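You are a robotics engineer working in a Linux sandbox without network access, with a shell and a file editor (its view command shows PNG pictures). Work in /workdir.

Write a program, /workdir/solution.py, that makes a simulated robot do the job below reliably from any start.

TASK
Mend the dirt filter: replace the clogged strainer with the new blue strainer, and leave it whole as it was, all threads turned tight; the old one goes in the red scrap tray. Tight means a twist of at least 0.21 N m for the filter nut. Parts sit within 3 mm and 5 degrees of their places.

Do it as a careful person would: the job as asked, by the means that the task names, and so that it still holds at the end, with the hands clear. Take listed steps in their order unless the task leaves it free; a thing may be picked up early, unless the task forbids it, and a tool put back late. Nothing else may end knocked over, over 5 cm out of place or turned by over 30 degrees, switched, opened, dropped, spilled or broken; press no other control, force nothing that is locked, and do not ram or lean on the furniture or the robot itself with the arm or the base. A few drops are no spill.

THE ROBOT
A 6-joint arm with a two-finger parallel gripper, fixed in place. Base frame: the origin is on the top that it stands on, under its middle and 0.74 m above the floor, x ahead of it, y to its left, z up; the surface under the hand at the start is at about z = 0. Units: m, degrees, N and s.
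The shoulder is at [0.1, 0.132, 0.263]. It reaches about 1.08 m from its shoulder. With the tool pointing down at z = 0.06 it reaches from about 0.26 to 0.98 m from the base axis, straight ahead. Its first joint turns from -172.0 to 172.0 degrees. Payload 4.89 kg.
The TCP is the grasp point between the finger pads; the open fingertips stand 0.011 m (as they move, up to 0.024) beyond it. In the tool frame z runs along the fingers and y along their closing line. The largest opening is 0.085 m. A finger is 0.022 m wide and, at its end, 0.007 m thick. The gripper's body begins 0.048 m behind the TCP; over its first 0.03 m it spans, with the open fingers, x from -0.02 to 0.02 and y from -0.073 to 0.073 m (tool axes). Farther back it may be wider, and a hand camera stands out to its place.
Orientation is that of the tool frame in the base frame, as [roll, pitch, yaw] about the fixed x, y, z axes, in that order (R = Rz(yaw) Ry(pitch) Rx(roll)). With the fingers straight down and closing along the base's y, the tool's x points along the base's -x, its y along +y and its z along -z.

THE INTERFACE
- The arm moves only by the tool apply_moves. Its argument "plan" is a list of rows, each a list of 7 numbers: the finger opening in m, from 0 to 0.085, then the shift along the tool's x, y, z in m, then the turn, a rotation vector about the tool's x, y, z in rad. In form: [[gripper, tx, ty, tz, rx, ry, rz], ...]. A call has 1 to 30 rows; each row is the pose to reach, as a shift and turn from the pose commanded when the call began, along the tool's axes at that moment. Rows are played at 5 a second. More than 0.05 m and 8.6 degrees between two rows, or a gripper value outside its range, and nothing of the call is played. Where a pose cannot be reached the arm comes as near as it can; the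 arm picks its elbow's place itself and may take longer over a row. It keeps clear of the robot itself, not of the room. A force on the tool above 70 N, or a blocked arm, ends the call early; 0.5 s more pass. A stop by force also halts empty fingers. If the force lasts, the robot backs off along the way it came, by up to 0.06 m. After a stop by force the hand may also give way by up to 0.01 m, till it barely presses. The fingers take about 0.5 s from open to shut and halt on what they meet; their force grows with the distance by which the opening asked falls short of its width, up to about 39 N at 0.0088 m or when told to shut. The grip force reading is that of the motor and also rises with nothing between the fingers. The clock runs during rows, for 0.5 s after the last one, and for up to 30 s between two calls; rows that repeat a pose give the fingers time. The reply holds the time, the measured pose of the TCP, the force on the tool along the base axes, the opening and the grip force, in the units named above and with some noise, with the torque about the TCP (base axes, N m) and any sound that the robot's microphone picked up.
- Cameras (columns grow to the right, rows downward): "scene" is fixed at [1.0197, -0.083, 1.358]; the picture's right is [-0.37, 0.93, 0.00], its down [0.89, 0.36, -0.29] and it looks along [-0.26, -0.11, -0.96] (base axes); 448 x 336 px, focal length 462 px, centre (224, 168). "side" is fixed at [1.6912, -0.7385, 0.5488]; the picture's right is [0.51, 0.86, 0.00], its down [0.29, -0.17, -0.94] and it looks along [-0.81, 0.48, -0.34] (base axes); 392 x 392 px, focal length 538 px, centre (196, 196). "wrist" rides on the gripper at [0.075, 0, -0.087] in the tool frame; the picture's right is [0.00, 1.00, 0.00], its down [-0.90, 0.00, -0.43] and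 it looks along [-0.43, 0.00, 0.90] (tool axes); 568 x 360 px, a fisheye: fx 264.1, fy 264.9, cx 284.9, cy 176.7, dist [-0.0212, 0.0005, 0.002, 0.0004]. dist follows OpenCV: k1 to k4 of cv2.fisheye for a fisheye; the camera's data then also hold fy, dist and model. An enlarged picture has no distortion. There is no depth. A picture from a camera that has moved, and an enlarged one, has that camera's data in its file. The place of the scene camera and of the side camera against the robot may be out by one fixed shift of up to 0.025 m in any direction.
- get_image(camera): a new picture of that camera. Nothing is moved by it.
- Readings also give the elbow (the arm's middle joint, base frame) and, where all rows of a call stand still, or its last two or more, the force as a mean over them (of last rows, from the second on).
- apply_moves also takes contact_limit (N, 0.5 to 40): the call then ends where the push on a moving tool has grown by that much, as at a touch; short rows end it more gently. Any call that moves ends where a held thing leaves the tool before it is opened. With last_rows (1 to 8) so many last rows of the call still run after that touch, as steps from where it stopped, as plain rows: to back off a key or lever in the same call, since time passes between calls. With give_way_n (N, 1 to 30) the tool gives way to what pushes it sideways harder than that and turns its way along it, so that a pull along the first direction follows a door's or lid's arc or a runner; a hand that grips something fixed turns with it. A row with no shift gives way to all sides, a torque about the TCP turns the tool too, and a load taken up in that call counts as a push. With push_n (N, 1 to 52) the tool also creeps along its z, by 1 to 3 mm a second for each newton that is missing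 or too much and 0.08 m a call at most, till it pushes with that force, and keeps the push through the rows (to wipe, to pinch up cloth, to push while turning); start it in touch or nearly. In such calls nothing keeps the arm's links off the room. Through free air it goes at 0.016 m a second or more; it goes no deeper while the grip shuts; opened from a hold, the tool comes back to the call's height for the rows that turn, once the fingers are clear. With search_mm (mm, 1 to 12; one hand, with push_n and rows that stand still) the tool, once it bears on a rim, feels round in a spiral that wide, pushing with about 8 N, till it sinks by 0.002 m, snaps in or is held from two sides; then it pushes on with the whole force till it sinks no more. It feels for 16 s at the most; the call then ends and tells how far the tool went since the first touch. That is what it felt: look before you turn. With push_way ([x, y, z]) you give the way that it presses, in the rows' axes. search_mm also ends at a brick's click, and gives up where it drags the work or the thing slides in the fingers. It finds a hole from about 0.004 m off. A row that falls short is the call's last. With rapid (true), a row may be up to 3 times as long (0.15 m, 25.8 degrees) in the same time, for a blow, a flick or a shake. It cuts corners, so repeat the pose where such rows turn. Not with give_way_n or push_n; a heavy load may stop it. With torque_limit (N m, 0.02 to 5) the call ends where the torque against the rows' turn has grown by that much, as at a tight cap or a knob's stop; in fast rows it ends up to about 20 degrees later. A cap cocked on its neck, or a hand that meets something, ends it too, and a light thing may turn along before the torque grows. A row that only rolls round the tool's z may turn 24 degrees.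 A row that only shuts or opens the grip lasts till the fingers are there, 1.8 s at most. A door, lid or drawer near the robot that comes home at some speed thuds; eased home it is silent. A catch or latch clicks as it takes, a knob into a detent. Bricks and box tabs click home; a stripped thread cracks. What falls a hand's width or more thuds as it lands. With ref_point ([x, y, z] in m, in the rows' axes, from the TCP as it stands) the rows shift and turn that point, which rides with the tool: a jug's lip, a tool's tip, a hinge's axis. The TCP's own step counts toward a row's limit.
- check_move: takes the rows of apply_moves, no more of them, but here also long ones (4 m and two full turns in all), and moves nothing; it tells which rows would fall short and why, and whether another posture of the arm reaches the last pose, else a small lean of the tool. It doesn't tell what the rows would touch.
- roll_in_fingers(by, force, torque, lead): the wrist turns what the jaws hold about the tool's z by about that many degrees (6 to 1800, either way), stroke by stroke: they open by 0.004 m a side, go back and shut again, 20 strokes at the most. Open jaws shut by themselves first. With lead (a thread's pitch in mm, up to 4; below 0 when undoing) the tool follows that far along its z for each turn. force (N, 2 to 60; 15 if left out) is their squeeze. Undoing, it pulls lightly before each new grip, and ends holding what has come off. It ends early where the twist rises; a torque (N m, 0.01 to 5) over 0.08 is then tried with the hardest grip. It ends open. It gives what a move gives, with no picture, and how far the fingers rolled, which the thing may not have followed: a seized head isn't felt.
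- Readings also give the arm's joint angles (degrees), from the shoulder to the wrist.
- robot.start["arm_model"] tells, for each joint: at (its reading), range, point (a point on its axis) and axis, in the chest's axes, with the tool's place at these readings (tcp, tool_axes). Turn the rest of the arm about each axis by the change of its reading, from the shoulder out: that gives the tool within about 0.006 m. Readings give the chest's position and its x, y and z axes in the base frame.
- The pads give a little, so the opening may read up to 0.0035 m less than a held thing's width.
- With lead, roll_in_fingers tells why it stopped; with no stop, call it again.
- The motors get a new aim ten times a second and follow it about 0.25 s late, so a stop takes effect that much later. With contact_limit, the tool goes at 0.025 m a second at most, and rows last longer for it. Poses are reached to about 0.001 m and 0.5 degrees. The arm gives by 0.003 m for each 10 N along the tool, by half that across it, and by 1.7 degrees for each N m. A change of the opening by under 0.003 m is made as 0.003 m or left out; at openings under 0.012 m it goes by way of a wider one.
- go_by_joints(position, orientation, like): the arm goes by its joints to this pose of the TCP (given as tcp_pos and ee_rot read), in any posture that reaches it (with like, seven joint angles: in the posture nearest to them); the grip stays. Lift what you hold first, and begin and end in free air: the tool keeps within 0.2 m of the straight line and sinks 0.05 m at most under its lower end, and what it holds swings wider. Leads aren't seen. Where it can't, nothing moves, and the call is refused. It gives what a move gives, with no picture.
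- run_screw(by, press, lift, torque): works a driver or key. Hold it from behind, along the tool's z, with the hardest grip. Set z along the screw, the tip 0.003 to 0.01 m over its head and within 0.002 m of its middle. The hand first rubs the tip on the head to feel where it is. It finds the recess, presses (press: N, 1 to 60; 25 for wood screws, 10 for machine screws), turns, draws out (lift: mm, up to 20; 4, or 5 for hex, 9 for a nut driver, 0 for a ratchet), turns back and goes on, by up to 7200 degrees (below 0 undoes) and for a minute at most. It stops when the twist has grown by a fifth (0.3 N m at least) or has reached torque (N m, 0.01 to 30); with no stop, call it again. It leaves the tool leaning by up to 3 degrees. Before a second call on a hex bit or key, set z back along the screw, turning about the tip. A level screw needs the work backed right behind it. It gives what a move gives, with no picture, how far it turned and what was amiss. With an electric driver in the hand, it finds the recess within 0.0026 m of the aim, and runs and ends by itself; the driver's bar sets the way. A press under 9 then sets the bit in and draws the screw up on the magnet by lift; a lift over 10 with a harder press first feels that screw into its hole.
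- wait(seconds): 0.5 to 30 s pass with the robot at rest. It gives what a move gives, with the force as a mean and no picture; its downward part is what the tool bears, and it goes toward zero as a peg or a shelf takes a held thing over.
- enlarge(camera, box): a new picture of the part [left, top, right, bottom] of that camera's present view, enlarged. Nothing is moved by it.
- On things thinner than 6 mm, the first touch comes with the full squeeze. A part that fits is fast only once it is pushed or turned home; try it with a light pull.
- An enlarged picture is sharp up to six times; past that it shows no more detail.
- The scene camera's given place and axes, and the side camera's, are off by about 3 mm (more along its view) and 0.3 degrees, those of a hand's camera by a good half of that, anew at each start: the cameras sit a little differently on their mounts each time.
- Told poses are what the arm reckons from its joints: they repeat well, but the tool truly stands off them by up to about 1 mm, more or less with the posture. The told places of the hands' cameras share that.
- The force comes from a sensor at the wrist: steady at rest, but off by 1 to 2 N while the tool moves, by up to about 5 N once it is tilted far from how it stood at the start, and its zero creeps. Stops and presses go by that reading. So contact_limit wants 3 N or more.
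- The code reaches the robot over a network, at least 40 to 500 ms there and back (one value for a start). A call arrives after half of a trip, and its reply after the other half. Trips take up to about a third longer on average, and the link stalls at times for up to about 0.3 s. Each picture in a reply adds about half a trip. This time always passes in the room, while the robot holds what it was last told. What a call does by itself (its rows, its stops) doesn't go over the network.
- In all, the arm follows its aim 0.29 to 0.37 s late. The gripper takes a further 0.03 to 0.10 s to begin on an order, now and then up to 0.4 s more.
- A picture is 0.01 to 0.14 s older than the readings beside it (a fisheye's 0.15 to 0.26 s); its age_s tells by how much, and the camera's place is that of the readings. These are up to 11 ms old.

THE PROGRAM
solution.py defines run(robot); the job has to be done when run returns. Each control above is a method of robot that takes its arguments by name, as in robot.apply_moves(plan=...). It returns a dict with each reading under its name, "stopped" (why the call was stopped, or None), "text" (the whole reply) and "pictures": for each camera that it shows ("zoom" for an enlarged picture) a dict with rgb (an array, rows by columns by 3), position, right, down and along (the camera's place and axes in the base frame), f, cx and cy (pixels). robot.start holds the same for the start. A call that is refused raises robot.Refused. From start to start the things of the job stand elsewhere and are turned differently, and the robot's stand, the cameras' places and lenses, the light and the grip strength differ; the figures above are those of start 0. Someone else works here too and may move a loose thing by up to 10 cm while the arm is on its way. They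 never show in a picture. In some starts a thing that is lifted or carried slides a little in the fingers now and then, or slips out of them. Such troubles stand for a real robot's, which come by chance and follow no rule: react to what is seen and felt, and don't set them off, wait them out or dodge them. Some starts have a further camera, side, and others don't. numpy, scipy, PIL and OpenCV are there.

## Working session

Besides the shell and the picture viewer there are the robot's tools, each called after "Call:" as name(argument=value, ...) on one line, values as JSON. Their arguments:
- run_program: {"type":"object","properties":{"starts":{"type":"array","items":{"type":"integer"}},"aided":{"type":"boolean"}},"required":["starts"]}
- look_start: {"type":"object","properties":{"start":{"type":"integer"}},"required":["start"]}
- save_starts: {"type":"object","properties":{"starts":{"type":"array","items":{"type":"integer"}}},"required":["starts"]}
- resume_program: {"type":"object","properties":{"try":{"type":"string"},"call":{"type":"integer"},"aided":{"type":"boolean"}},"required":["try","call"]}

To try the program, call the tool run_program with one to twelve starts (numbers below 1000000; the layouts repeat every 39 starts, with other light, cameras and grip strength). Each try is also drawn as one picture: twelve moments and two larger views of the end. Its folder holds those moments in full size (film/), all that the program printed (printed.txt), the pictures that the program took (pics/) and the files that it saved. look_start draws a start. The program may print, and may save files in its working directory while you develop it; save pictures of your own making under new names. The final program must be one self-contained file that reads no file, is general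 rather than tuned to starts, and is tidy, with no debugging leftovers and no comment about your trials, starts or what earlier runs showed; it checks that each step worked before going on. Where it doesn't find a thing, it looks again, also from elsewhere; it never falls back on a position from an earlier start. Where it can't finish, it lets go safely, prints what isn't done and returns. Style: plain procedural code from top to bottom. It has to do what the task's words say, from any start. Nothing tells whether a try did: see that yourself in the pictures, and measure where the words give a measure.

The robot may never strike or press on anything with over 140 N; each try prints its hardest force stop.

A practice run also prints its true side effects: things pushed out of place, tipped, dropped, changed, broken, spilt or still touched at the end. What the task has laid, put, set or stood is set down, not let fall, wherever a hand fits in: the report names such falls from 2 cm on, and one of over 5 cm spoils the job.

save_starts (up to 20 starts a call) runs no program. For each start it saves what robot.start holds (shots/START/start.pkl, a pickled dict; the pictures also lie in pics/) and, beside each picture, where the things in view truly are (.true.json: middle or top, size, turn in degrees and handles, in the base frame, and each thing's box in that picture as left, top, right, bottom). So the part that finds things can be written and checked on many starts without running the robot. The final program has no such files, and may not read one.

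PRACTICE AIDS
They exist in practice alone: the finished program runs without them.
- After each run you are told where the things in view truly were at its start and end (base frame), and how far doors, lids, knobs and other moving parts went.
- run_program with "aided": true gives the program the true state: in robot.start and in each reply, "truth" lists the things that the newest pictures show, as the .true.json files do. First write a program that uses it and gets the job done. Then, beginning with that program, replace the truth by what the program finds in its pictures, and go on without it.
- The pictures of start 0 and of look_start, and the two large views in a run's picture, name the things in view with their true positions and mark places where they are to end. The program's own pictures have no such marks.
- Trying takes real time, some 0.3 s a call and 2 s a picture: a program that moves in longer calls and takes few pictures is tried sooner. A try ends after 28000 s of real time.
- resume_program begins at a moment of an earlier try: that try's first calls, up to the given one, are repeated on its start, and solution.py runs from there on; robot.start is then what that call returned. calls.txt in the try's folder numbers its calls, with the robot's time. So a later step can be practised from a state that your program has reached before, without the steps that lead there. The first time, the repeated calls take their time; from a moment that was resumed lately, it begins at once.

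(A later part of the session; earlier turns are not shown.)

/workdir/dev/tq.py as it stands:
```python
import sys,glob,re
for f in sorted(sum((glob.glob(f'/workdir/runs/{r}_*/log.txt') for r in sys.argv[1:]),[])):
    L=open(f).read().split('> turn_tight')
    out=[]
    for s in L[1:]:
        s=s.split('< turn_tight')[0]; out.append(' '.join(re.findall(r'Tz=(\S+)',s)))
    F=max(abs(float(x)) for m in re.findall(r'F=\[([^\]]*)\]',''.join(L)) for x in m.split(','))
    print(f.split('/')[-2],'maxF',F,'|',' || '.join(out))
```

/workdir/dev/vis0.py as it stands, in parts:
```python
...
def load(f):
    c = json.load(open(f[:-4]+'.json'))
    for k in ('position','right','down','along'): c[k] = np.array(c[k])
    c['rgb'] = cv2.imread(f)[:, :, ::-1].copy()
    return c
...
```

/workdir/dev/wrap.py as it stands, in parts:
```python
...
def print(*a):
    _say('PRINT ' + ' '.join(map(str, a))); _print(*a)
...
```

```bash
cd /workdir && ls runs | tail -12; wc -l runs/032_start26/log.txt; cut -c1-260 runs/032_start26/log.txt | head -70
```

```text
027_start25
027_start26
027_start27
027_start28
027_start29
028_start26
029_start20
030_start20
031_start20
032_start163
032_start20
032_start26
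142 runs/032_start26/log.txt
  #1 t=0.9 n=1 p=[0.3565, 0.3179, 0.36] r=[-179.9, 0.0, 179.9] j7=29.1 F=[-0.2, 0.5, 0.0] Tz=-0.01 g=0.0852 ff=0.1 
  #2 t=2.0 n=2 p=[0.3566, 0.3179, 0.3598] r=[180.0, -0.1, -139.6] j7=-11.4 F=[0.0, 0.3, 0.1] Tz=-0.01 g=0.0852 ff=0.1 
  #3 t=3.5 n=4 p=[0.2485, 0.2329, 0.3601] r=[179.8, 0.0, -138.4] j7=-17.4 F=[0.3, 0.9, -0.1] Tz=0.0 g=0.0852 ff=0.0 
> find_filter []
  #4 t=4.5 n=9 p=[0.2334, 0.2567, 0.3601] r=[179.9, -0.2, -135.0] j7=-14.6 F=[0.7, 0.2, 0.4] Tz=0.0 g=0.0852 ff=0.1 ["out of reach, approached as far as the arm can: row 1 (row 1: the arm would meet the robot's body; short by 0.012 m and 1.0 degrees)"]
> swing_round [array([0.0513, 0.5334, 0.36  ]), array([[-0.0957, -0.9954, -0.    ],
       [-0.9954,  0.0957,  0.    ],
       [ 0.    ,  0.    , -1.    ]]), np.float64(0.36)]
  #5 t=5.4 n=7 p=[0.2334, 0.2565, 0.36] r=[179.8, -0.2, -135.1] j7=-14.7 F=[0.6, 0.3, 0.6] Tz=0.0 g=0.0852 ff=0.1 ["out of reach, approached as far as the arm can: row 1 (row 1: the arm would meet the robot's body; short by 0.034 m and 6.0 degrees)"]
  #6 t=6.3 n=8 p=[0.2334, 0.2565, 0.36] r=[179.8, -0.2, -135.1] j7=-14.7 F=[0.7, 0.0, 0.6] Tz=0.0 g=0.0852 ff=0.1 ["out of reach, approached as far as the arm can: row 1 (row 1: the arm would meet the robot's body; short by 0.036 m and 5.0 degrees)"]
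  #7 t=7.2 n=9 p=[0.2334, 0.2565, 0.36] r=[179.8, -0.2, -135.1] j7=-14.7 F=[0.5, -0.1, 0.5] Tz=-0.01 g=0.0852 ff=0.1 ["out of reach, approached as far as the arm can: row 1 (row 1: the arm would meet the robot's body; short by 0.038 m and 4.0 degrees)"]
  #8 t=8.2 n=9 p=[0.2334, 0.2565, 0.36] r=[179.8, -0.2, -135.1] j7=-14.7 F=[0.3, 0.2, 0.5] Tz=0.0 g=0.0852 ff=0.1 ["out of reach, approached as far as the arm can: row 1 (row 1: the arm would meet the robot's body; short by 0.038 m and 4.0 degrees)"]
  #9 t=9.1 n=9 p=[0.2334, 0.2565, 0.36] r=[179.8, -0.2, -135.1] j7=-14.7 F=[0.4, -0.1, 0.5] Tz=0.0 g=0.0852 ff=0.0 ["out of reach, approached as far as the arm can: row 1 (row 1: the arm would meet the robot's body; short by 0.037 m and 4.0 degrees)"]
  #10 t=10.0 n=9 p=[0.2334, 0.2565, 0.36] r=[179.8, -0.2, -135.1] j7=-14.7 F=[0.5, 0.0, 0.6] Tz=0.0 g=0.0852 ff=0.1 ["out of reach, approached as far as the arm can: row 1 (row 1: the arm would meet the robot's body; short by 0.037 m and 4.0 degrees)"]
  #12 get_image {'camera': 'wrist'} [('filter head', [0.041, 0.53, 0.066], 0), ('blue strainer', [-0.093, 0.321, 0.027], 0), ('filter bowl', [0.041, 0.53, 0.08], 0), ('seal collar', [0.041, 0.53, 0.118], 0), ('filter nut', [0.041, 0.53, 0.131], 0), ('scrap', [
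> spot_upright ['nut', array([0.0513, 0.5334, 0.123 ])]
  #14 enlarge {'camera': 'wrist', 'box': [456, 135, 516, 195]} 
    ring (array([0.0404, 0.5316, 0.1375]), array([-0.,  0.]), 1.0)
< spot_upright [0.0404 0.5316 0.1215] 
> calibrate []
  #15 t=14.2 n=9 p=[0.2334, 0.2565, 0.36] r=[179.8, -0.2, -135.1] j7=-14.7 F=[0.3, 0.1, 0.8] Tz=-0.01 g=0.0704 ff=0.0 ["out of reach, approached as far as the arm can: row 1 (row 1: the arm would meet the robot's body; short by 0.037 m and 5.0 degrees)"]
  #16 t=15.2 n=9 p=[0.2334, 0.2565, 0.36] r=[179.8, -0.2, -135.1] j7=-14.7 F=[0.5, 0.1, 0.6] Tz=0.0 g=0.0704 ff=0.1 ["out of reach, approached as far as the arm can: row 1 (row 1: the arm would meet the robot's body; short by 0.039 m and 5.0 degrees)"]
> swing_round [array([0.0404, 0.5316, 0.27  ]), array([[-0.0758, -0.9971, -0.    ],
       [-0.9971,  0.0758,  0.    ],
       [ 0.    ,  0.    , -1.    ]]), np.float64(0.27)]
  #17 t=16.1 n=7 p=[0.2334, 0.2565, 0.36] r=[179.8, -0.2, -135.1] j7=-14.7 F=[0.2, 0.3, 0.8] Tz=0.0 g=0.0704 ff=0.0 ["out of reach, approached as far as the arm can: row 1 (row 1: the arm would meet the robot's body; short by 0.034 m and 6.0 degrees)"]
  #18 t=17.0 n=8 p=[0.2334, 0.2565, 0.36] r=[179.8, -0.2, -135.1] j7=-14.7 F=[0.6, 0.3, 0.8] Tz=0.0 g=0.0704 ff=0.0 ["out of reach, approached as far as the arm can: row 1 (row 1: the arm would meet the robot's body; short by 0.036 m and 5.0 degrees)"]
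  #19 t=17.9 n=9 p=[0.2334, 0.2565, 0.36] r=[179.8, -0.2, -135.1] j7=-14.7 F=[0.2, -0.1, 0.8] Tz=0.0 g=0.0704 ff=0.1 ["out of reach, approached as far as the arm can: row 1 (row 1: the arm would meet the robot's body; short by 0.039 m and 5.0 degrees)"]
  #20 t=18.8 n=10 p=[0.2334, 0.2565, 0.36] r=[179.8, -0.2, -135.1] j7=-14.7 F=[0.6, 0.1, 0.5] Tz=-0.01 g=0.0704 ff=0.1 ["out of reach, approached as far as the arm can: row 1 (row 1: the arm would meet the robot's body; short by 0.036 m and 4.0 degrees)"]
  #21 t=19.7 n=9 p=[0.2334, 0.2565, 0.36] r=[179.8, -0.2, -135.1] j7=-14.7 F=[0.4, 0.2, 0.8] Tz=0.0 g=0.0704 ff=0.1 ["out of reach, approached as far as the arm can: row 1 (row 1: the arm would meet the robot's body; short by 0.039 m and 5.0 degrees)"]
  #22 t=20.6 n=9 p=[0.2334, 0.2565, 0.36] r=[179.8, -0.2, -135.1] j7=-14.7 F=[0.7, 0.2, 0.8] Tz=0.0 g=0.0704 ff=0.1 ["out of reach, approached as far as the arm can: row 1 (row 1: the arm would meet the robot's body; short by 0.039 m and 5.0 degrees)"]
! calibrate: Mishap the arm does not get to its place
PRINT the arm does not get to its place; trying again
> back_off []
> calibrate []
  #23 t=21.5 n=9 p=[0.2334, 0.2565, 0.36] r=[179.8, -0.2, -135.1] j7=-14.7 F=[0.4, 0.2, 0.6] Tz=0.0 g=0.0704 ff=0.1 ["out of reach, approached as far as the arm can: row 1 (row 1: the arm would meet the robot's body; short by 0.037 m and 5.0 degrees)"]
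  #24 t=22.4 n=9 p=[0.2334, 0.2565, 0.36] r=[179.8, -0.2, -135.1] j7=-14.7 F=[0.6, 0.0, 0.8] Tz=0.0 g=0.0704 ff=0.0 ["out of reach, approached as far as the arm can: row 1 (row 1: the arm would meet the robot's body; short by 0.039 m and 5.0 degrees)"]
> swing_round [array([0.0404, 0.5316, 0.27  ]), array([[-0.0758, -0.9971, -0.    ],
       [-0.9971,  0.0758,  0.    ],
       [ 0.    ,  0.    , -1.    ]]), np.float64(0.27)]
  #25 t=23.6 n=7 p=[0.2334, 0.2565, 0.36] r=[179.8, -0.2, -135.1] j7=-14.7 F=[0.4, 0.0, 0.5] Tz=0.0 g=0.0704 ff=0.1 ["out of reach, approached as far as the arm can: row 1 (row 1: the arm would meet the robot's body; short by 0.034 m and 6.0 degrees)"]
  #26 t=24.5 n=8 p=[0.2334, 0.2565, 0.36] r=[179.8, -0.2, -135.1] j7=-14.7 F=[0.3, 0.0, 0.7] Tz=0.0 g=0.0704 ff=0.1 ["out of reach, approached as far as the arm can: row 1 (row 1: the arm would meet the robot's body; short by 0.036 m and 5.0 degrees)"]
  #27 t=25.4 n=9 p=[0.2334, 0.2565, 0.36] r=[179.8, -0.2, -135.1] j7=-14.7 F=[0.2, 0.1, 0.7] Tz=0.0 g=0.0704 ff=0.0 ["out of reach, approached as far as the arm can: row 1 (row 1: the arm would meet the robot's body; short by 0.039 m and 5.0 degrees)"]
  #28 t=26.3 n=10 p=[0.2334, 0.2565, 0.36] r=[179.8, -0.2, -135.1] j7=-14.7 F=[0.3, 0.1, 0.7] Tz=-0.01 g=0.0704 ff=0.2 ["out of reach, approached as far as the arm can: row 1 (row 1: the arm would meet the robot's body; short by 0.036 m and 4.0 degrees)"]
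  #29 t=27.3 n=9 p=[0.2334, 0.2565, 0.36] r=[179.8, -0.2, -135.1] j7=-14.7 F=[0.4, 0.1, 0.8] Tz=0.0 g=0.0704 ff=0.0 ["out of reach, approached as far as the arm can: row 1 (row 1: the arm would meet the robot's body; short by 0.039 m and 5.0 degrees)"]
  #30 t=28.2 n=9 p=[0.2334, 0.2565, 0.36] r=[179.8, -0.2, -135.1] j7=-14.7 F=[0.0, 0.2, 0.8] Tz=0.0 g=0.0704 ff=0.1 ["out of reach, approached as far as the arm can: row 1 (row 1: the arm would meet the robot's body; short by 0.039 m and 5.0 degrees)"]
! calibrate: Mishap the arm does not get to its place
PRINT the arm does not get to its place; trying again
> back_off []
> calibrate []
  #31 t=29.1 n=9 p=[0.2334, 0.2565, 0.36] r=[179.8, -0.2, -135.1] j7=-14.7 F=[0.2, 0.2, 0.9] Tz=-0.01 g=0.0704 ff=0.0 ["out of reach, approached as far as the arm can: row 1 (row 1: the arm would meet the robot's body; short by 0.037 m and 5.0 degrees)"]
  #32 t=30.0 n=9 p=[0.2334, 0.2565, 0.36] r=[179.8, -0.2, -135.1] j7=-14.7 F=[0.4, 0.3, 0.7] Tz=0.0 g=0.0704 ff=0.0 ["out of reach, approached as far as the arm can: row 1 (row 1: the arm would meet the robot's body; short by 0.039 m and 5.0 degrees)"]
> swing_round [array([0.0404, 0.5316, 0.27  ]), array([[-0.0758, -0.9971, -0.    ],
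       [-0.9971,  0.0758,  0.    ],
       [ 0.    ,  0.    , -1.    ]]), np.float64(0.27)]
  #33 t=30.9 n=7 p=[0.2334, 0.2565, 0.36] r=[179.8, -0.2, -135.1] j7=-14.7 F=[0.6, 0.3, 0.6] Tz=0.0 g=0.0704 ff=0.2 ["out of reach, approached as far as the arm can: row 1 (row 1: the arm would meet the robot's body; short by 0.034 m and 6.0 degrees)"]
  #34 t=31.8 n=8 p=[0.2334, 0.2565, 0.36] r=[179.8, -0.2, -135.1] j7=-14.7 F=[0.2, 0.2, 0.9] Tz=-0.01 g=0.0704 ff=0.0 ["out of reach, approached as far as the arm can: row 1 (row 1: the arm would meet the robot's body; short by 0.036 m and 5.0 degrees)"]
  #35 t=32.7 n=9 p=[0.2334, 0.2565, 0.36] r=[179.8, -0.2, -135.1] j7=-14.7 F=[0.5, 0.2, 0.7] Tz=0.0 g=0.0704 ff=0.0 ["out of reach, approached as far as the arm can: row 1 (row 1: the arm would meet the robot's body; short by 0.039 m and 5.0 degrees)"]
  #36 t=33.7 n=10 p=[0.2334, 0.2565, 0.36] r=[179.8, -0.2, -135.1] j7=-14.7 F=[0.4, 0.2, 0.6] Tz=0.0 g=0.0704 ff=0.0 ["out of reach, approached as far as the arm can: row 1 (row 1: the arm would meet the robot's body; short by 0.036 m and 4.0 degrees)"]
  #37 t=34.6 n=9 p=[0.2334, 0.2565, 0.36] r=[179.8, -0.2, -135.1] j7=-14.7 F=[0.5, 0.0, 0.5] Tz=-0.01 g=0.0704 ff=0.1 ["out of reach, approached as far as the arm can: row 1 (row 1: the arm would meet the robot's body; short by 0.039 m and 5.0 degrees)"]
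  #38 t=35.5 n=9 p=[0.2334, 0.2565, 0.36] r=[179.8, -0.2, -135.1] j7=-14.7 F=[0.6, 0.2, 0.5] Tz=0.0 g=0.0704 ff=0.1 ["out of reach, approached as far as the arm can: row 1 (row 1: the arm would meet the robot's body; short by 0.039 m and 5.0 degrees)"]
! calibrate: Mishap the arm does not get to its place
PRINT the arm does not get to its place; trying again
> back_off []
> calibrate []
  #39 t=36.4 n=9 p=[0.2334, 0.2565, 0.36] r=[179.8, -0.2, -135.1] j7=-14.7 F=[0.5, 0.0, 0.6] Tz=0.0 g=0.0704 ff=0.0 ["out of reach, approached as far as the arm can: row 1 (row 1: the arm would meet the robot's body; short by 0.037 m and 5.0 degrees)"]
  #40 t=37.3 n=9 p=[0.2334, 0.2565, 0.36] r=[179.8, -0.2, -135.1] j7=-14.7 F=[0.7, 0.2, 0.7] Tz=-0.01 g=0.0704 ff=0.0 ["out of reach, approached as far as the arm can: row 1 (row 1: the arm would meet the robot's body; short by 0.039 m and 5.0 degrees)"]
> swing_round [array([0.0404, 0.5316, 0.27  ]), array([[-0.0758, -0.9971, -0.    ],
       [-0.9971,  0.0758,  0.    ],
       [ 0.    ,  0.    , -1.    ]]), np.float64(0.27)]
```

```bash
cd /workdir && ls runs/032_start26 runs/032_start26/film; python3 - <<'E'
import pickle
R=pickle.load(open('runs/032_start26/replies.pkl','rb'))
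s=R[0][1]
print(s['arm_model']); print(s['chest position'])
for i in range(0,7): print(i,R[i][1]['tcp_pos'],R[i][1]['joint angles'],R[i][1]['elbow'])
E
```

```text
runs/032_start26:
calls.txt
film
film.png
log.txt
pics
printed.txt
replies.pkl
solution.py

runs/032_start26/film:
00_0s.png
01_5s.png
02_17s.png
03_22s.png
04_28s.png
05_34s.png
06_45s.png
07_50s.png
08_56s.png
09_61s.png
10_72s.png
11_72s.png
{'at': [29.06, -8.41, 0.0, 114.74, 106.22, 90.05, 29.13], 'range': [[-170.0, 170.0], [-95.0, 112.0], [0.0, 0.0], [2.0, 164.0], [-66.0, 273.0], [-170.0, 170.0], [-175.0, 175.0]], 'point': [[0.06, 0.0, 0.0], [-0.007, 0.1206, 0.0], [-0.007, 0.1206, 0.0], [0.0023, -0.0241, 0.4205], [0.3311, 0.1586, 0.3103], [0.2694, 0.2697, 0.3103], [0.3567, 0.3181, 0.2101]], 'axis': [[0.0, 0.0, 1.0], [-0.4857, 0.8741, 0.0], [0.0, 0.0, 0.0], [-0.4857, 0.8741, 0.0], [0.4857, -0.8741, 0.0], [-0.8741, -0.4857, 0.0018], [-0.0012, -0.0017, -1.0]], 'slides': [False, False, False, False, False, False, False], 'tcp': [0.3566, 0.3178, 0.068], 'tool_axes': [[-1.0, 0.0013, 0.0012], [0.0013, 1.0, -0.0017], [-0.0012, -0.0017, -1.0]]}
[0.0001, -0.0, 0.2628]
0 [0.3565, 0.318, 0.3309] [29.1, -8.4, 0.0, 114.7, 106.2, 90.1, 29.1] [0.0019, -0.0239, 0.683]
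1 [0.3565, 0.3179, 0.36] [29.1, -9.5, 0.0, 111.2, 101.7, 90.1, 29.1] [-0.0041, -0.0281, 0.6819]
2 [0.3566, 0.3179, 0.3598] [29.1, -9.4, 0.0, 111.2, 101.7, 90.0, -11.4] [-0.0041, -0.0281, 0.6819]
3 [0.2485, 0.2329, 0.3601] [24.3, -31.8, 0.0, 125.0, 93.2, 89.8, -17.4] [-0.147, -0.0861, 0.6241]
4 [0.2334, 0.2567, 0.3601] [30.3, -29.8, 0.0, 124.0, 94.1, 90.0, -14.6] [-0.1261, -0.1, 0.632]
5 [0.2334, 0.2565, 0.36] [30.2, -29.8, 0.0, 124.1, 94.1, 89.9, -14.7] [-0.1261, -0.1, 0.632]
6 [0.2334, 0.2565, 0.36] [30.2, -29.8, 0.0, 124.1, 94.1, 89.9, -14.7] [-0.1261, -0.1, 0.632]
```

View /workdir/runs/032_start26/film.png

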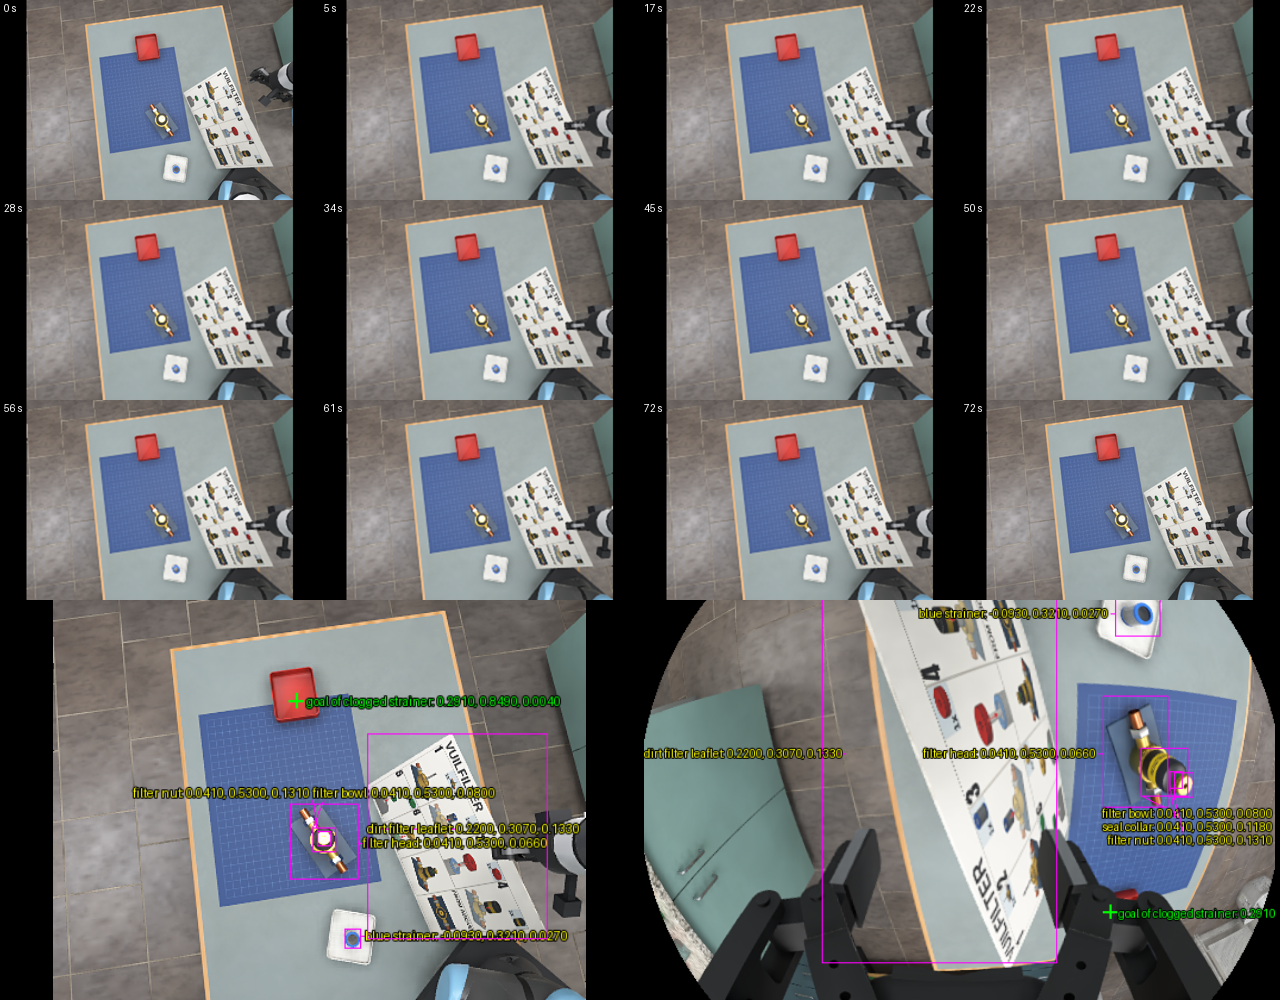

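```bash
cd /workdir && python3 - <<'E'
import pickle
for s in (20,163):
    R=pickle.load(open(f'runs/032_start{s}/replies.pkl','rb'))
    last=None
    for i,(k,r) in enumerate(R):
        if not isinstance(r,dict): continue
        for t in r.get('truth',[]):
            if t['name']=='filter head':
                v={a:b for a,b in t.items() if a not in('box','boxes','name')}
                key=str({a:v[a] for a in v if a in('centre','top','turn','yaw','tilt')})
                if key!=last: print(s,i,r.get('time'),v); last=key
E
python3 dev/tq.py 032; cat runs/032_start20/printed.txt runs/032_start163/printed.txt
```

```text
20 0 0.0 {'centre': [0.272, -0.493, 0.066], 'size': [0.19, 0.1, 0.132], 'yaw': 135.0, 'tilt': 0, 'foot_top_z': [0.0, 0.132]}
20 79 133.3 {'centre': [0.272, -0.492, 0.066], 'size': [0.19, 0.1, 0.132], 'yaw': 139.0, 'tilt': 0, 'foot_top_z': [0.0, 0.132]}
20 438 625.9 {'centre': [0.27, -0.493, 0.066], 'size': [0.19, 0.1, 0.132], 'yaw': 144.0, 'tilt': 0, 'foot_top_z': [0.0, 0.132]}
20 448 638.1 {'centre': [0.271, -0.493, 0.066], 'size': [0.19, 0.1, 0.132], 'yaw': 144.0, 'tilt': 0, 'foot_top_z': [0.0, 0.132]}
20 449 642.5 {'centre': [0.27, -0.493, 0.066], 'size': [0.19, 0.1, 0.132], 'yaw': 145.0, 'tilt': 0, 'foot_top_z': [0.0, 0.132]}
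20 450 643.8 {'centre': [0.271, -0.493, 0.066], 'size': [0.19, 0.1, 0.132], 'yaw': 145.0, 'tilt': 0, 'foot_top_z': [0.0, 0.133]}
20 451 645.1 {'centre': [0.27, -0.493, 0.066], 'size': [0.19, 0.1, 0.132], 'yaw': 145.0, 'tilt': 0, 'foot_top_z': [0.0, 0.132]}
20 461 675.0 {'centre': [0.27, -0.493, 0.066], 'size': [0.19, 0.1, 0.132], 'yaw': 144.0, 'tilt': 0, 'foot_top_z': [0.0, 0.132]}
20 467 694.5 {'centre': [0.271, -0.493, 0.066], 'size': [0.19, 0.1, 0.132], 'yaw': 144.0, 'tilt': 0, 'foot_top_z': [0.0, 0.132]}
20 476 717.9 {'centre': [0.271, -0.493, 0.066], 'size': [0.19, 0.1, 0.132], 'yaw': 145.0, 'tilt': 0, 'foot_top_z': [0.0, 0.132]}
163 0 0.0 {'centre': [0.002, 0.544, 0.066], 'size': [0.19, 0.1, 0.132], 'yaw': -116.0, 'tilt': 0, 'foot_top_z': [0.0, 0.132]}
163 80 155.8 {'centre': [0.001, 0.543, 0.066], 'size': [0.19, 0.1, 0.132], 'yaw': -113.0, 'tilt': 0, 'foot_top_z': [0.0, 0.132]}
163 403 674.4 {'centre': [0.002, 0.543, 0.066], 'size': [0.19, 0.1, 0.132], 'yaw': -110.0, 'tilt': 0, 'foot_top_z': [0.0, 0.132]}
032_start163 maxF 5.71 | -0.02 0.2 0.37 0.38 -0.02
032_start20 maxF 11.37 | -0.01 0.0 0.21 0.24 0.34 0.38 0.46 0.0
032_start26 maxF 0.9 | 
test: nut released over the stud; trying again
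the bowl slipped out of the fingers; trying again
the bowl slipped out of the fingers; trying again
test: nut released over the stud; trying again
Done: the blue strainer is in, the nut is tight and the clogged strainer is in the scrap tray.
test: nut released over the stud; trying again
the blue strainer slipped out of the fingers; trying again
test: nut released over the stud; trying again
Done: the blue strainer is in, the nut is tight and the clogged strainer is in the scrap tray.
```

```bash
cd /workdir && awk '/> undo_nut/{f=1} f' runs/032_start20/log.txt | head -62 | cut -c1-230; echo ......; grep -n -A22 '#42[0-9] ' runs/032_start20/log.txt | head -50 | cut -c1-230
```

```text
> undo_nut []
  #44 t=48.5 n=1 p=[0.2721, -0.4928, 0.1741] r=[-179.8, 0.2, 119.1] j7=-20.3 F=[0.1, 1.1, 0.0] Tz=0.01 g=0.0452 ff=0.0 
  #45 t=50.4 n=6 p=[0.2721, -0.493, 0.1484] r=[-179.8, 0.2, 119.1] j7=-20.3 F=[0.0, 0.8, 0.2] Tz=0.01 g=0.0452 ff=0.1 
  #46 t=52.7 n=8 p=[0.2721, -0.4932, 0.1482] r=[-179.9, -0.1, -61.4] j7=160.1 F=[0.0, 1.1, 0.1] Tz=0.01 g=0.0452 ff=0.0 
  #47 t=57.0 n=17 p=[0.2725, -0.4927, 0.1492] r=[-179.9, -0.1, -101.2] j7=-159.9 F=[0.53, 0.42, -4.22] Tz=0.01 g=0.0295 ff=37.1 
  #48 t=58.3 n=2 p=[0.2725, -0.4928, 0.1493] r=[-179.9, -0.1, -101.2] j7=-159.9 F=[0.3, 1.0, -0.7] Tz=0.0 g=0.0435 ff=0.1 
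  #49 t=61.8 n=14 p=[0.2725, -0.4929, 0.1489] r=[-179.9, 0.0, -61.2] j7=159.9 F=[0.2, 0.6, -0.2] Tz=0.01 g=0.0435 ff=0.0 
  #50 t=66.1 n=17 p=[0.2725, -0.493, 0.1505] r=[-179.9, -0.1, -101.1] j7=-160.1 F=[0.89, 0.38, -4.5] Tz=0.03 g=0.0295 ff=16.8 
  #51 t=67.4 n=2 p=[0.2725, -0.4931, 0.1506] r=[-179.9, -0.1, -101.1] j7=-160.1 F=[0.6, 1.0, -0.7] Tz=0.01 g=0.0428 ff=0.1 
  #52 t=71.0 n=14 p=[0.2725, -0.493, 0.1502] r=[-179.9, 0.1, -61.3] j7=160.2 F=[0.4, 0.3, -0.9] Tz=0.01 g=0.0428 ff=0.1 
  #53 t=71.9 n=1 p=[0.2723, -0.4928, 0.1516] r=[-179.9, 0.1, -61.1] j7=159.9 F=[0.0, 0.0, -0.9] Tz=0.0 g=0.0428 ff=0.1 
  #54 t=76.2 n=17 p=[0.2728, -0.4927, 0.1526] r=[180.0, 0.2, -101.4] j7=-159.8 F=[0.44, 0.35, -4.42] Tz=-0.02 g=0.0295 ff=18.7 
  #55 t=77.5 n=2 p=[0.2728, -0.4928, 0.1526] r=[-179.9, 0.1, -101.4] j7=-159.8 F=[0.3, 1.2, -0.6] Tz=0.0 g=0.0428 ff=0.0 
  #56 t=81.0 n=14 p=[0.2728, -0.4927, 0.1523] r=[-179.9, 0.2, -61.3] j7=160.2 F=[0.1, 0.7, -0.8] Tz=0.0 g=0.0428 ff=0.1 
  #57 t=85.3 n=17 p=[0.2724, -0.4927, 0.1534] r=[-180.0, 0.1, -100.7] j7=-160.4 F=[-0.13, 0.08, -3.91] Tz=0.0 g=0.0295 ff=19.0 
  #58 t=86.6 n=2 p=[0.2724, -0.4928, 0.1535] r=[-180.0, 0.1, -100.7] j7=-160.4 F=[0.4, 0.3, -1.2] Tz=-0.01 g=0.0428 ff=0.0 
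  #59 t=90.3 n=14 p=[0.2724, -0.4928, 0.1534] r=[-179.9, 0.0, -61.3] j7=160.1 F=[-0.2, 1.3, -0.6] Tz=-0.01 g=0.0428 ff=0.0 
  #60 t=94.8 n=17 p=[0.2723, -0.4928, 0.1545] r=[180.0, 0.0, -101.4] j7=-159.8 F=[0.22, 0.34, -3.93] Tz=-0.01 g=0.0295 ff=19.3 
  #61 t=96.1 n=2 p=[0.2724, -0.4928, 0.1546] r=[180.0, 0.0, -101.4] j7=-159.8 F=[-0.1, 1.0, -0.3] Tz=0.0 g=0.0428 ff=0.1 
  #62 t=99.8 n=14 p=[0.2723, -0.4927, 0.1543] r=[179.9, 0.3, -61.3] j7=160.2 F=[0.0, 1.0, -0.9] Tz=0.0 g=0.0428 ff=0.1 
  #63 t=104.2 n=17 p=[0.2726, -0.4926, 0.1558] r=[-180.0, 0.0, -100.9] j7=-160.2 F=[0.3, 0.75, -4.35] Tz=-0.02 g=0.0295 ff=19.6 
  #64 t=105.5 n=2 p=[0.2726, -0.4926, 0.1558] r=[-180.0, 0.0, -100.9] j7=-160.2 F=[0.2, 1.3, -0.4] Tz=-0.01 g=0.0428 ff=0.0 
  #65 t=109.0 n=14 p=[0.2727, -0.4929, 0.156] r=[-179.9, -0.1, -61.0] j7=159.8 F=[0.3, 0.9, -0.8] Tz=0.0 g=0.0428 ff=0.0 
  #66 t=113.3 n=17 p=[0.2725, -0.4928, 0.1589] r=[-179.9, -0.1, -101.4] j7=-159.7 F=[-0.27, 1.06, -1.04] Tz=0.0 g=0.0295 ff=19.7 
  #67 t=114.6 n=3 p=[0.2723, -0.4929, 0.1674] r=[-179.9, -0.1, -101.5] j7=-159.7 F=[0.3, 1.5, -1.5] Tz=0.0 g=0.0295 ff=19.5 
  #68 t=115.5 n=1 p=[0.2723, -0.4929, 0.1672] r=[-179.9, -0.1, -101.5] j7=-159.7 F=[0.21, 1.26, -1.25] Tz=-0.01 g=0.0295 ff=18.9 
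  #69 t=116.4 n=1 p=[0.2723, -0.493, 0.1794] r=[-179.9, -0.1, -101.5] j7=-159.7 F=[-0.3, 0.8, -1.7] Tz=-0.02 g=0.0295 ff=19.2 
  #70 t=117.5 n=1 p=[0.2723, -0.493, 0.1794] r=[-179.9, -0.1, -101.5] j7=-159.7 F=[-0.12, 0.82, -1.1] Tz=-0.01 g=0.04 ff=0.0 
! undo_nut: Mishap test: nut released over the stud
PRINT test: nut released over the stud; trying again
> back_off []
  #71 t=118.6 n=2 p=[0.2724, -0.493, 0.2103] r=[-179.9, -0.1, -101.5] j7=-159.7 F=[0.5, 1.6, -0.7] Tz=0.0 g=0.04 ff=0.1 
> locate ['nut']
> see_in_place ['nut']
  #72 t=120.6 n=6 p=[0.2726, -0.4929, 0.2103] r=[-179.9, 0.0, 119.3] j7=-20.3 F=[0.5, 1.4, -0.6] Tz=0.0 g=0.04 ff=0.0 
  #73 t=122.1 n=1 p=[0.2727, -0.4929, 0.1751] r=[-179.8, -0.1, 119.3] j7=-20.4 F=[0.1, 1.3, -0.4] Tz=0.02 g=0.0548 ff=0.0 
  #75 enlarge {'camera': 'wrist', 'box': [234, 150, 329, 245]} [('seal collar', [0.272, -0.493, 0.119], 0), ('filter nut', [0.272, -0.493, 0.138], 0)]
    ring (array([ 0.2725, -0.4928,  0.1462]), array([0., 0.]), 0.96)
< see_in_place [ 0.2725 -0.4928  0.1302] 
< locate [ 0.2725 -0.4928  0.1302] 
> has_room ['nut', array([ 0.2725, -0.4928,  0.1302])]
< has_room False 
> undo_nut []
  #76 t=125.0 n=1 p=[0.2724, -0.4929, 0.1802] r=[-179.9, -0.1, 119.3] j7=-20.4 F=[-0.3, 1.0, -0.5] Tz=-0.01 g=0.0447 ff=0.2 
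  #77 t=126.7 n=5 p=[0.2727, -0.4928, 0.1551] r=[-179.9, -0.1, 119.3] j7=-20.4 F=[-0.4, 1.3, -0.1] Tz=0.01 g=0.0447 ff=0.0 
  #78 t=129.0 n=8 p=[0.2727, -0.4928, 0.155] r=[-179.7, 0.1, -61.5] j7=160.2 F=[-0.3, 1.4, -0.7] Tz=0.01 g=0.0447 ff=0.1 
  #79 t=133.3 n=17 p=[0.2725, -0.4925, 0.1585] r=[179.8, 0.3, -100.6] j7=-160.6 F=[1.15, 3.03, -2.86] Tz=0.0 g=0.0295 ff=38.9 
  #80 t=134.6 n=3 p=[0.2723, -0.493, 0.1666] r=[179.8, 0.2, -100.9] j7=-160.2 F=[-0.4, 0.7, -1.1] Tz=-0.01 g=0.0295 ff=38.7 
  #81 t=136.1 n=1 p=[0.2723, -0.493, 0.1663] r=[179.8, 0.2, -100.9] j7=-160.2 F=[-0.26, 0.81, -1.28] Tz=-0.01 g=0.0295 ff=20.9 
  #82 t=137.0 n=1 p=[0.2722, -0.4927, 0.1784] r=[179.8, 0.2, -100.9] j7=-160.2 F=[0.3, 1.1, -2.4] Tz=-0.01 g=0.0295 ff=21.0 
  #83 t=138.9 n=6 p=[0.2722, -0.4928, 0.1783] r=[179.6, -0.3, 119.3] j7=-20.6 F=[-0.1, 1.4, -1.5] Tz=0.0 g=0.0295 ff=20.7 
> put_aside ['nut']
> carry [array([ 0.4104, -0.4118,  0.    ])]
  #84 t=140.8 n=6 p=[0.4108, -0.4117, 0.1698] r=[179.7, 0.1, 118.9] j7=-2.9 F=[0.3, 1.6, -0.8] Tz=0.01 g=0.0295 ff=21.0 
> set_down [array([ 0.4104, -0.4118,  0.    ])]
> check_grasp []
  #86 enlarge {'camera': 'wrist', 'box': [225, 169, 338, 282]} [('filter head', [0.272, -0.492, 0.066], 0), ('filter bowl', [0.273, -0.492, 0.08], 0), ('seal collar', [0.273, -0.492, 0.119], 0), ('filter nut', [0.411, -0.412, 0.15
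    ring (array([ 0.4104, -0.4121,  0.1593]), array([-0.,  0.]), 0.97)
< check_grasp True {'top': array([-0.0002, -0.0001,  0.0106]), 'axis': array([-0.0028,  0.0021, -1.    ])}
  #87 t=143.9 n=5 p=[0.4103, -0.4114, 0.037] r=[179.7, 0.2, 118.9] j7=-3.0 F=[0.3, 1.0, -1.3] Tz=0.02 g=0.0295 ff=21.3 
  #88 t=145.5 n=5 p=[0.4104, -0.412, 0.0261] r=[179.7, 0.1, 118.9] j7=-3.0 F=[0.8, 1.4, 0.3] Tz=0.01 g=0.0295 ff=20.3 ["stopped in row 5: the force on the tool changed by as much as was asked; the commanded pose now lies on the ro
  #89 t=146.7 n=1 p=[0.4104, -0.4119, 0.026] r=[179.7, 0.1, 118.9] j7=-3.0 F=[0.78, 1.21, -0.33] Tz=0.02 g=0.0467 ff=0.1 
......
643:  #420 t=597.8 n=3 p=[0.4106, -0.4122, 0.1046] r=[-179.9, -0.3, 119.0] j7=-2.9 F=[-0.6, 0.8, -1.2] Tz=0.01 g=0.0555 ff=0.0 
644:  #422 enlarge {'camera': 'wrist', 'box': [242, 120, 324, 202]} 
645-    ring (array([ 0.4104, -0.412 ,  0.0157]), array([ 0., -0.]), 1.0)
646-< see_in_place [ 0.4104 -0.412  -0.0003] 
647-< locate [ 0.4104 -0.412  -0.0003] 
648-> pick_up ['nut', array([ 0.4104, -0.412 , -0.0003])]
649:  #423 t=600.2 n=2 p=[0.4099, -0.4125, 0.0447] r=[-179.9, -0.3, 119.0] j7=-3.0 F=[-0.4, 0.8, -1.1] Tz=0.01 g=0.0555 ff=0.0 
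650:  #424 t=601.9 n=5 p=[0.4098, -0.4126, 0.0252] r=[-179.9, -0.3, 119.0] j7=-3.0 F=[-0.7, 0.7, -1.3] Tz=0.01 g=0.0555 ff=0.1 
651:  #425 t=603.2 n=1 p=[0.4098, -0.4126, 0.0252] r=[-179.9, -0.3, 119.0] j7=-3.0 F=[-0.71, 0.69, -1.19] Tz=0.02 g=0.0295 ff=17.5 
652-> start_nut ['nut']
653-> present_to_stud ['nut', -160.0]
654-> carry [array([ 0.2724, -0.4928])]
655:  #426 t=605.1 n=6 p=[0.4102, -0.4115, 0.1694] r=[-179.9, -0.1, 119.0] j7=-2.9 F=[-0.5, 0.4, -2.4] Tz=-0.01 g=0.0295 ff=17.2 
656:  #427 t=607.0 n=6 p=[0.2722, -0.4926, 0.1694] r=[-179.9, 0.0, 119.0] j7=-20.1 F=[-0.2, 0.6, -1.8] Tz=0.0 g=0.0295 ff=17.7 
657:  #428 t=609.0 n=6 p=[0.2725, -0.4924, 0.1691] r=[180.0, 0.0, -101.0] j7=-160.1 F=[-0.2, 1.0, -1.7] Tz=0.01 g=0.0295 ff=17.0 
658:  #429 t=610.1 n=1 p=[0.2725, -0.4924, 0.1691] r=[180.0, 0.0, -101.0] j7=-160.1 F=[-0.29, 0.91, -1.22] Tz=0.0 g=0.04 ff=0.0 
659-! present_to_stud: Mishap test: nut released over the stud
660-! start_nut: Mishap test: nut released over the stud
661-PRINT test: nut released over the stud; trying again
662-> back_off []
663-  #430 t=611.2 n=2 p=[0.2727, -0.4928, 0.2103] r=[180.0, 0.0, -101.0] j7=-160.1 F=[-0.1, 0.9, -1.9] Tz=-0.02 g=0.04 ff=0.1 
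664-> locate ['nut']
665-> see_in_place ['nut']
666-  #431 t=613.1 n=6 p=[0.2727, -0.4928, 0.2102] r=[-179.8, 0.0, 119.0] j7=-20.0 F=[-0.3, 0.2, -1.6] Tz=-0.02 g=0.04 ff=0.1 
667-  #432 t=614.6 n=1 p=[0.2726, -0.4929, 0.1754] r=[-179.8, 0.0, 119.0] j7=-20.1 F=[-0.3, 0.7, -1.2] Tz=0.01 g=0.0548 ff=0.0 
668-  #434 enlarge {'camera': 'wrist', 'box': [234, 149, 329, 244]} [('filter nut', [0.272, -0.492, 0.138], 0)]
669-    ring (array([ 0.2724, -0.4923,  0.1462]), array([0., 0.]), 1.0)
670-< see_in_place [ 0.2724 -0.4923  0.1302] 
671-< locate [ 0.2724 -0.4923  0.1302] 
672-> undo_nut []
673-  #435 t=617.5 n=1 p=[0.2726, -0.4928, 0.1804] r=[-179.8, 0.0, 119.0] j7=-20.1 F=[-0.7, 0.0, -1.7] Tz=-0.01 g=0.0447 ff=0.0 
674-  #436 t=619.1 n=5 p=[0.2727, -0.4931, 0.1556] r=[-179.8, 0.0, 119.0] j7=-20.1 F=[-0.7, 0.4, -0.8] Tz=0.01 g=0.0447 ff=0.0 
675-  #437 t=621.6 n=8 p=[0.2723, -0.4931, 0.1554] r=[-179.9, 0.0, -60.8] j7=159.6 F=[-0.3, 0.5, -1.3] Tz=0.0 g=0.0447 ff=0.0 
676-  #438 t=625.9 n=17 p=[0.2711, -0.4923, 0.1579] r=[179.7, 0.0, -101.0] j7=-160.2 F=[-4.4, 2.8, -3.25] Tz=-0.01 g=0.0312 ff=39.7 
677-  #439 t=627.2 n=3 p=[0.2721, -0.4932, 0.1669] r=[-180.0, -0.1, -101.3] j7=-159.9 F=[-0.5, 0.4, -2.2] Tz=-0.01 g=0.0312 ff=39.4 
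678-  #440 t=628.7 n=1 p=[0.2721, -0.4933, 0.1667] r=[-180.0, -0.1, -101.3] j7=-159.9 F=[-0.5, 0.46, -2.21] Tz=0.0 g=0.0312 ff=23.9 
679-  #441 t=629.6 n=1 p=[0.2721, -0.493, 0.1789] r=[-180.0, -0.1, -101.3] j7=-159.9 F=[-0.5, 0.1, -2.4] Tz=-0.01 g=0.0312 ff=24.3 
680-  #442 t=631.5 n=6 p=[0.2721, -0.493, 0.1787] r=[-179.9, -0.1, 119.2] j7=-20.3 F=[-1.1, 0.7, -1.7] Tz=-0.02 g=0.0312 ff=24.4 
```

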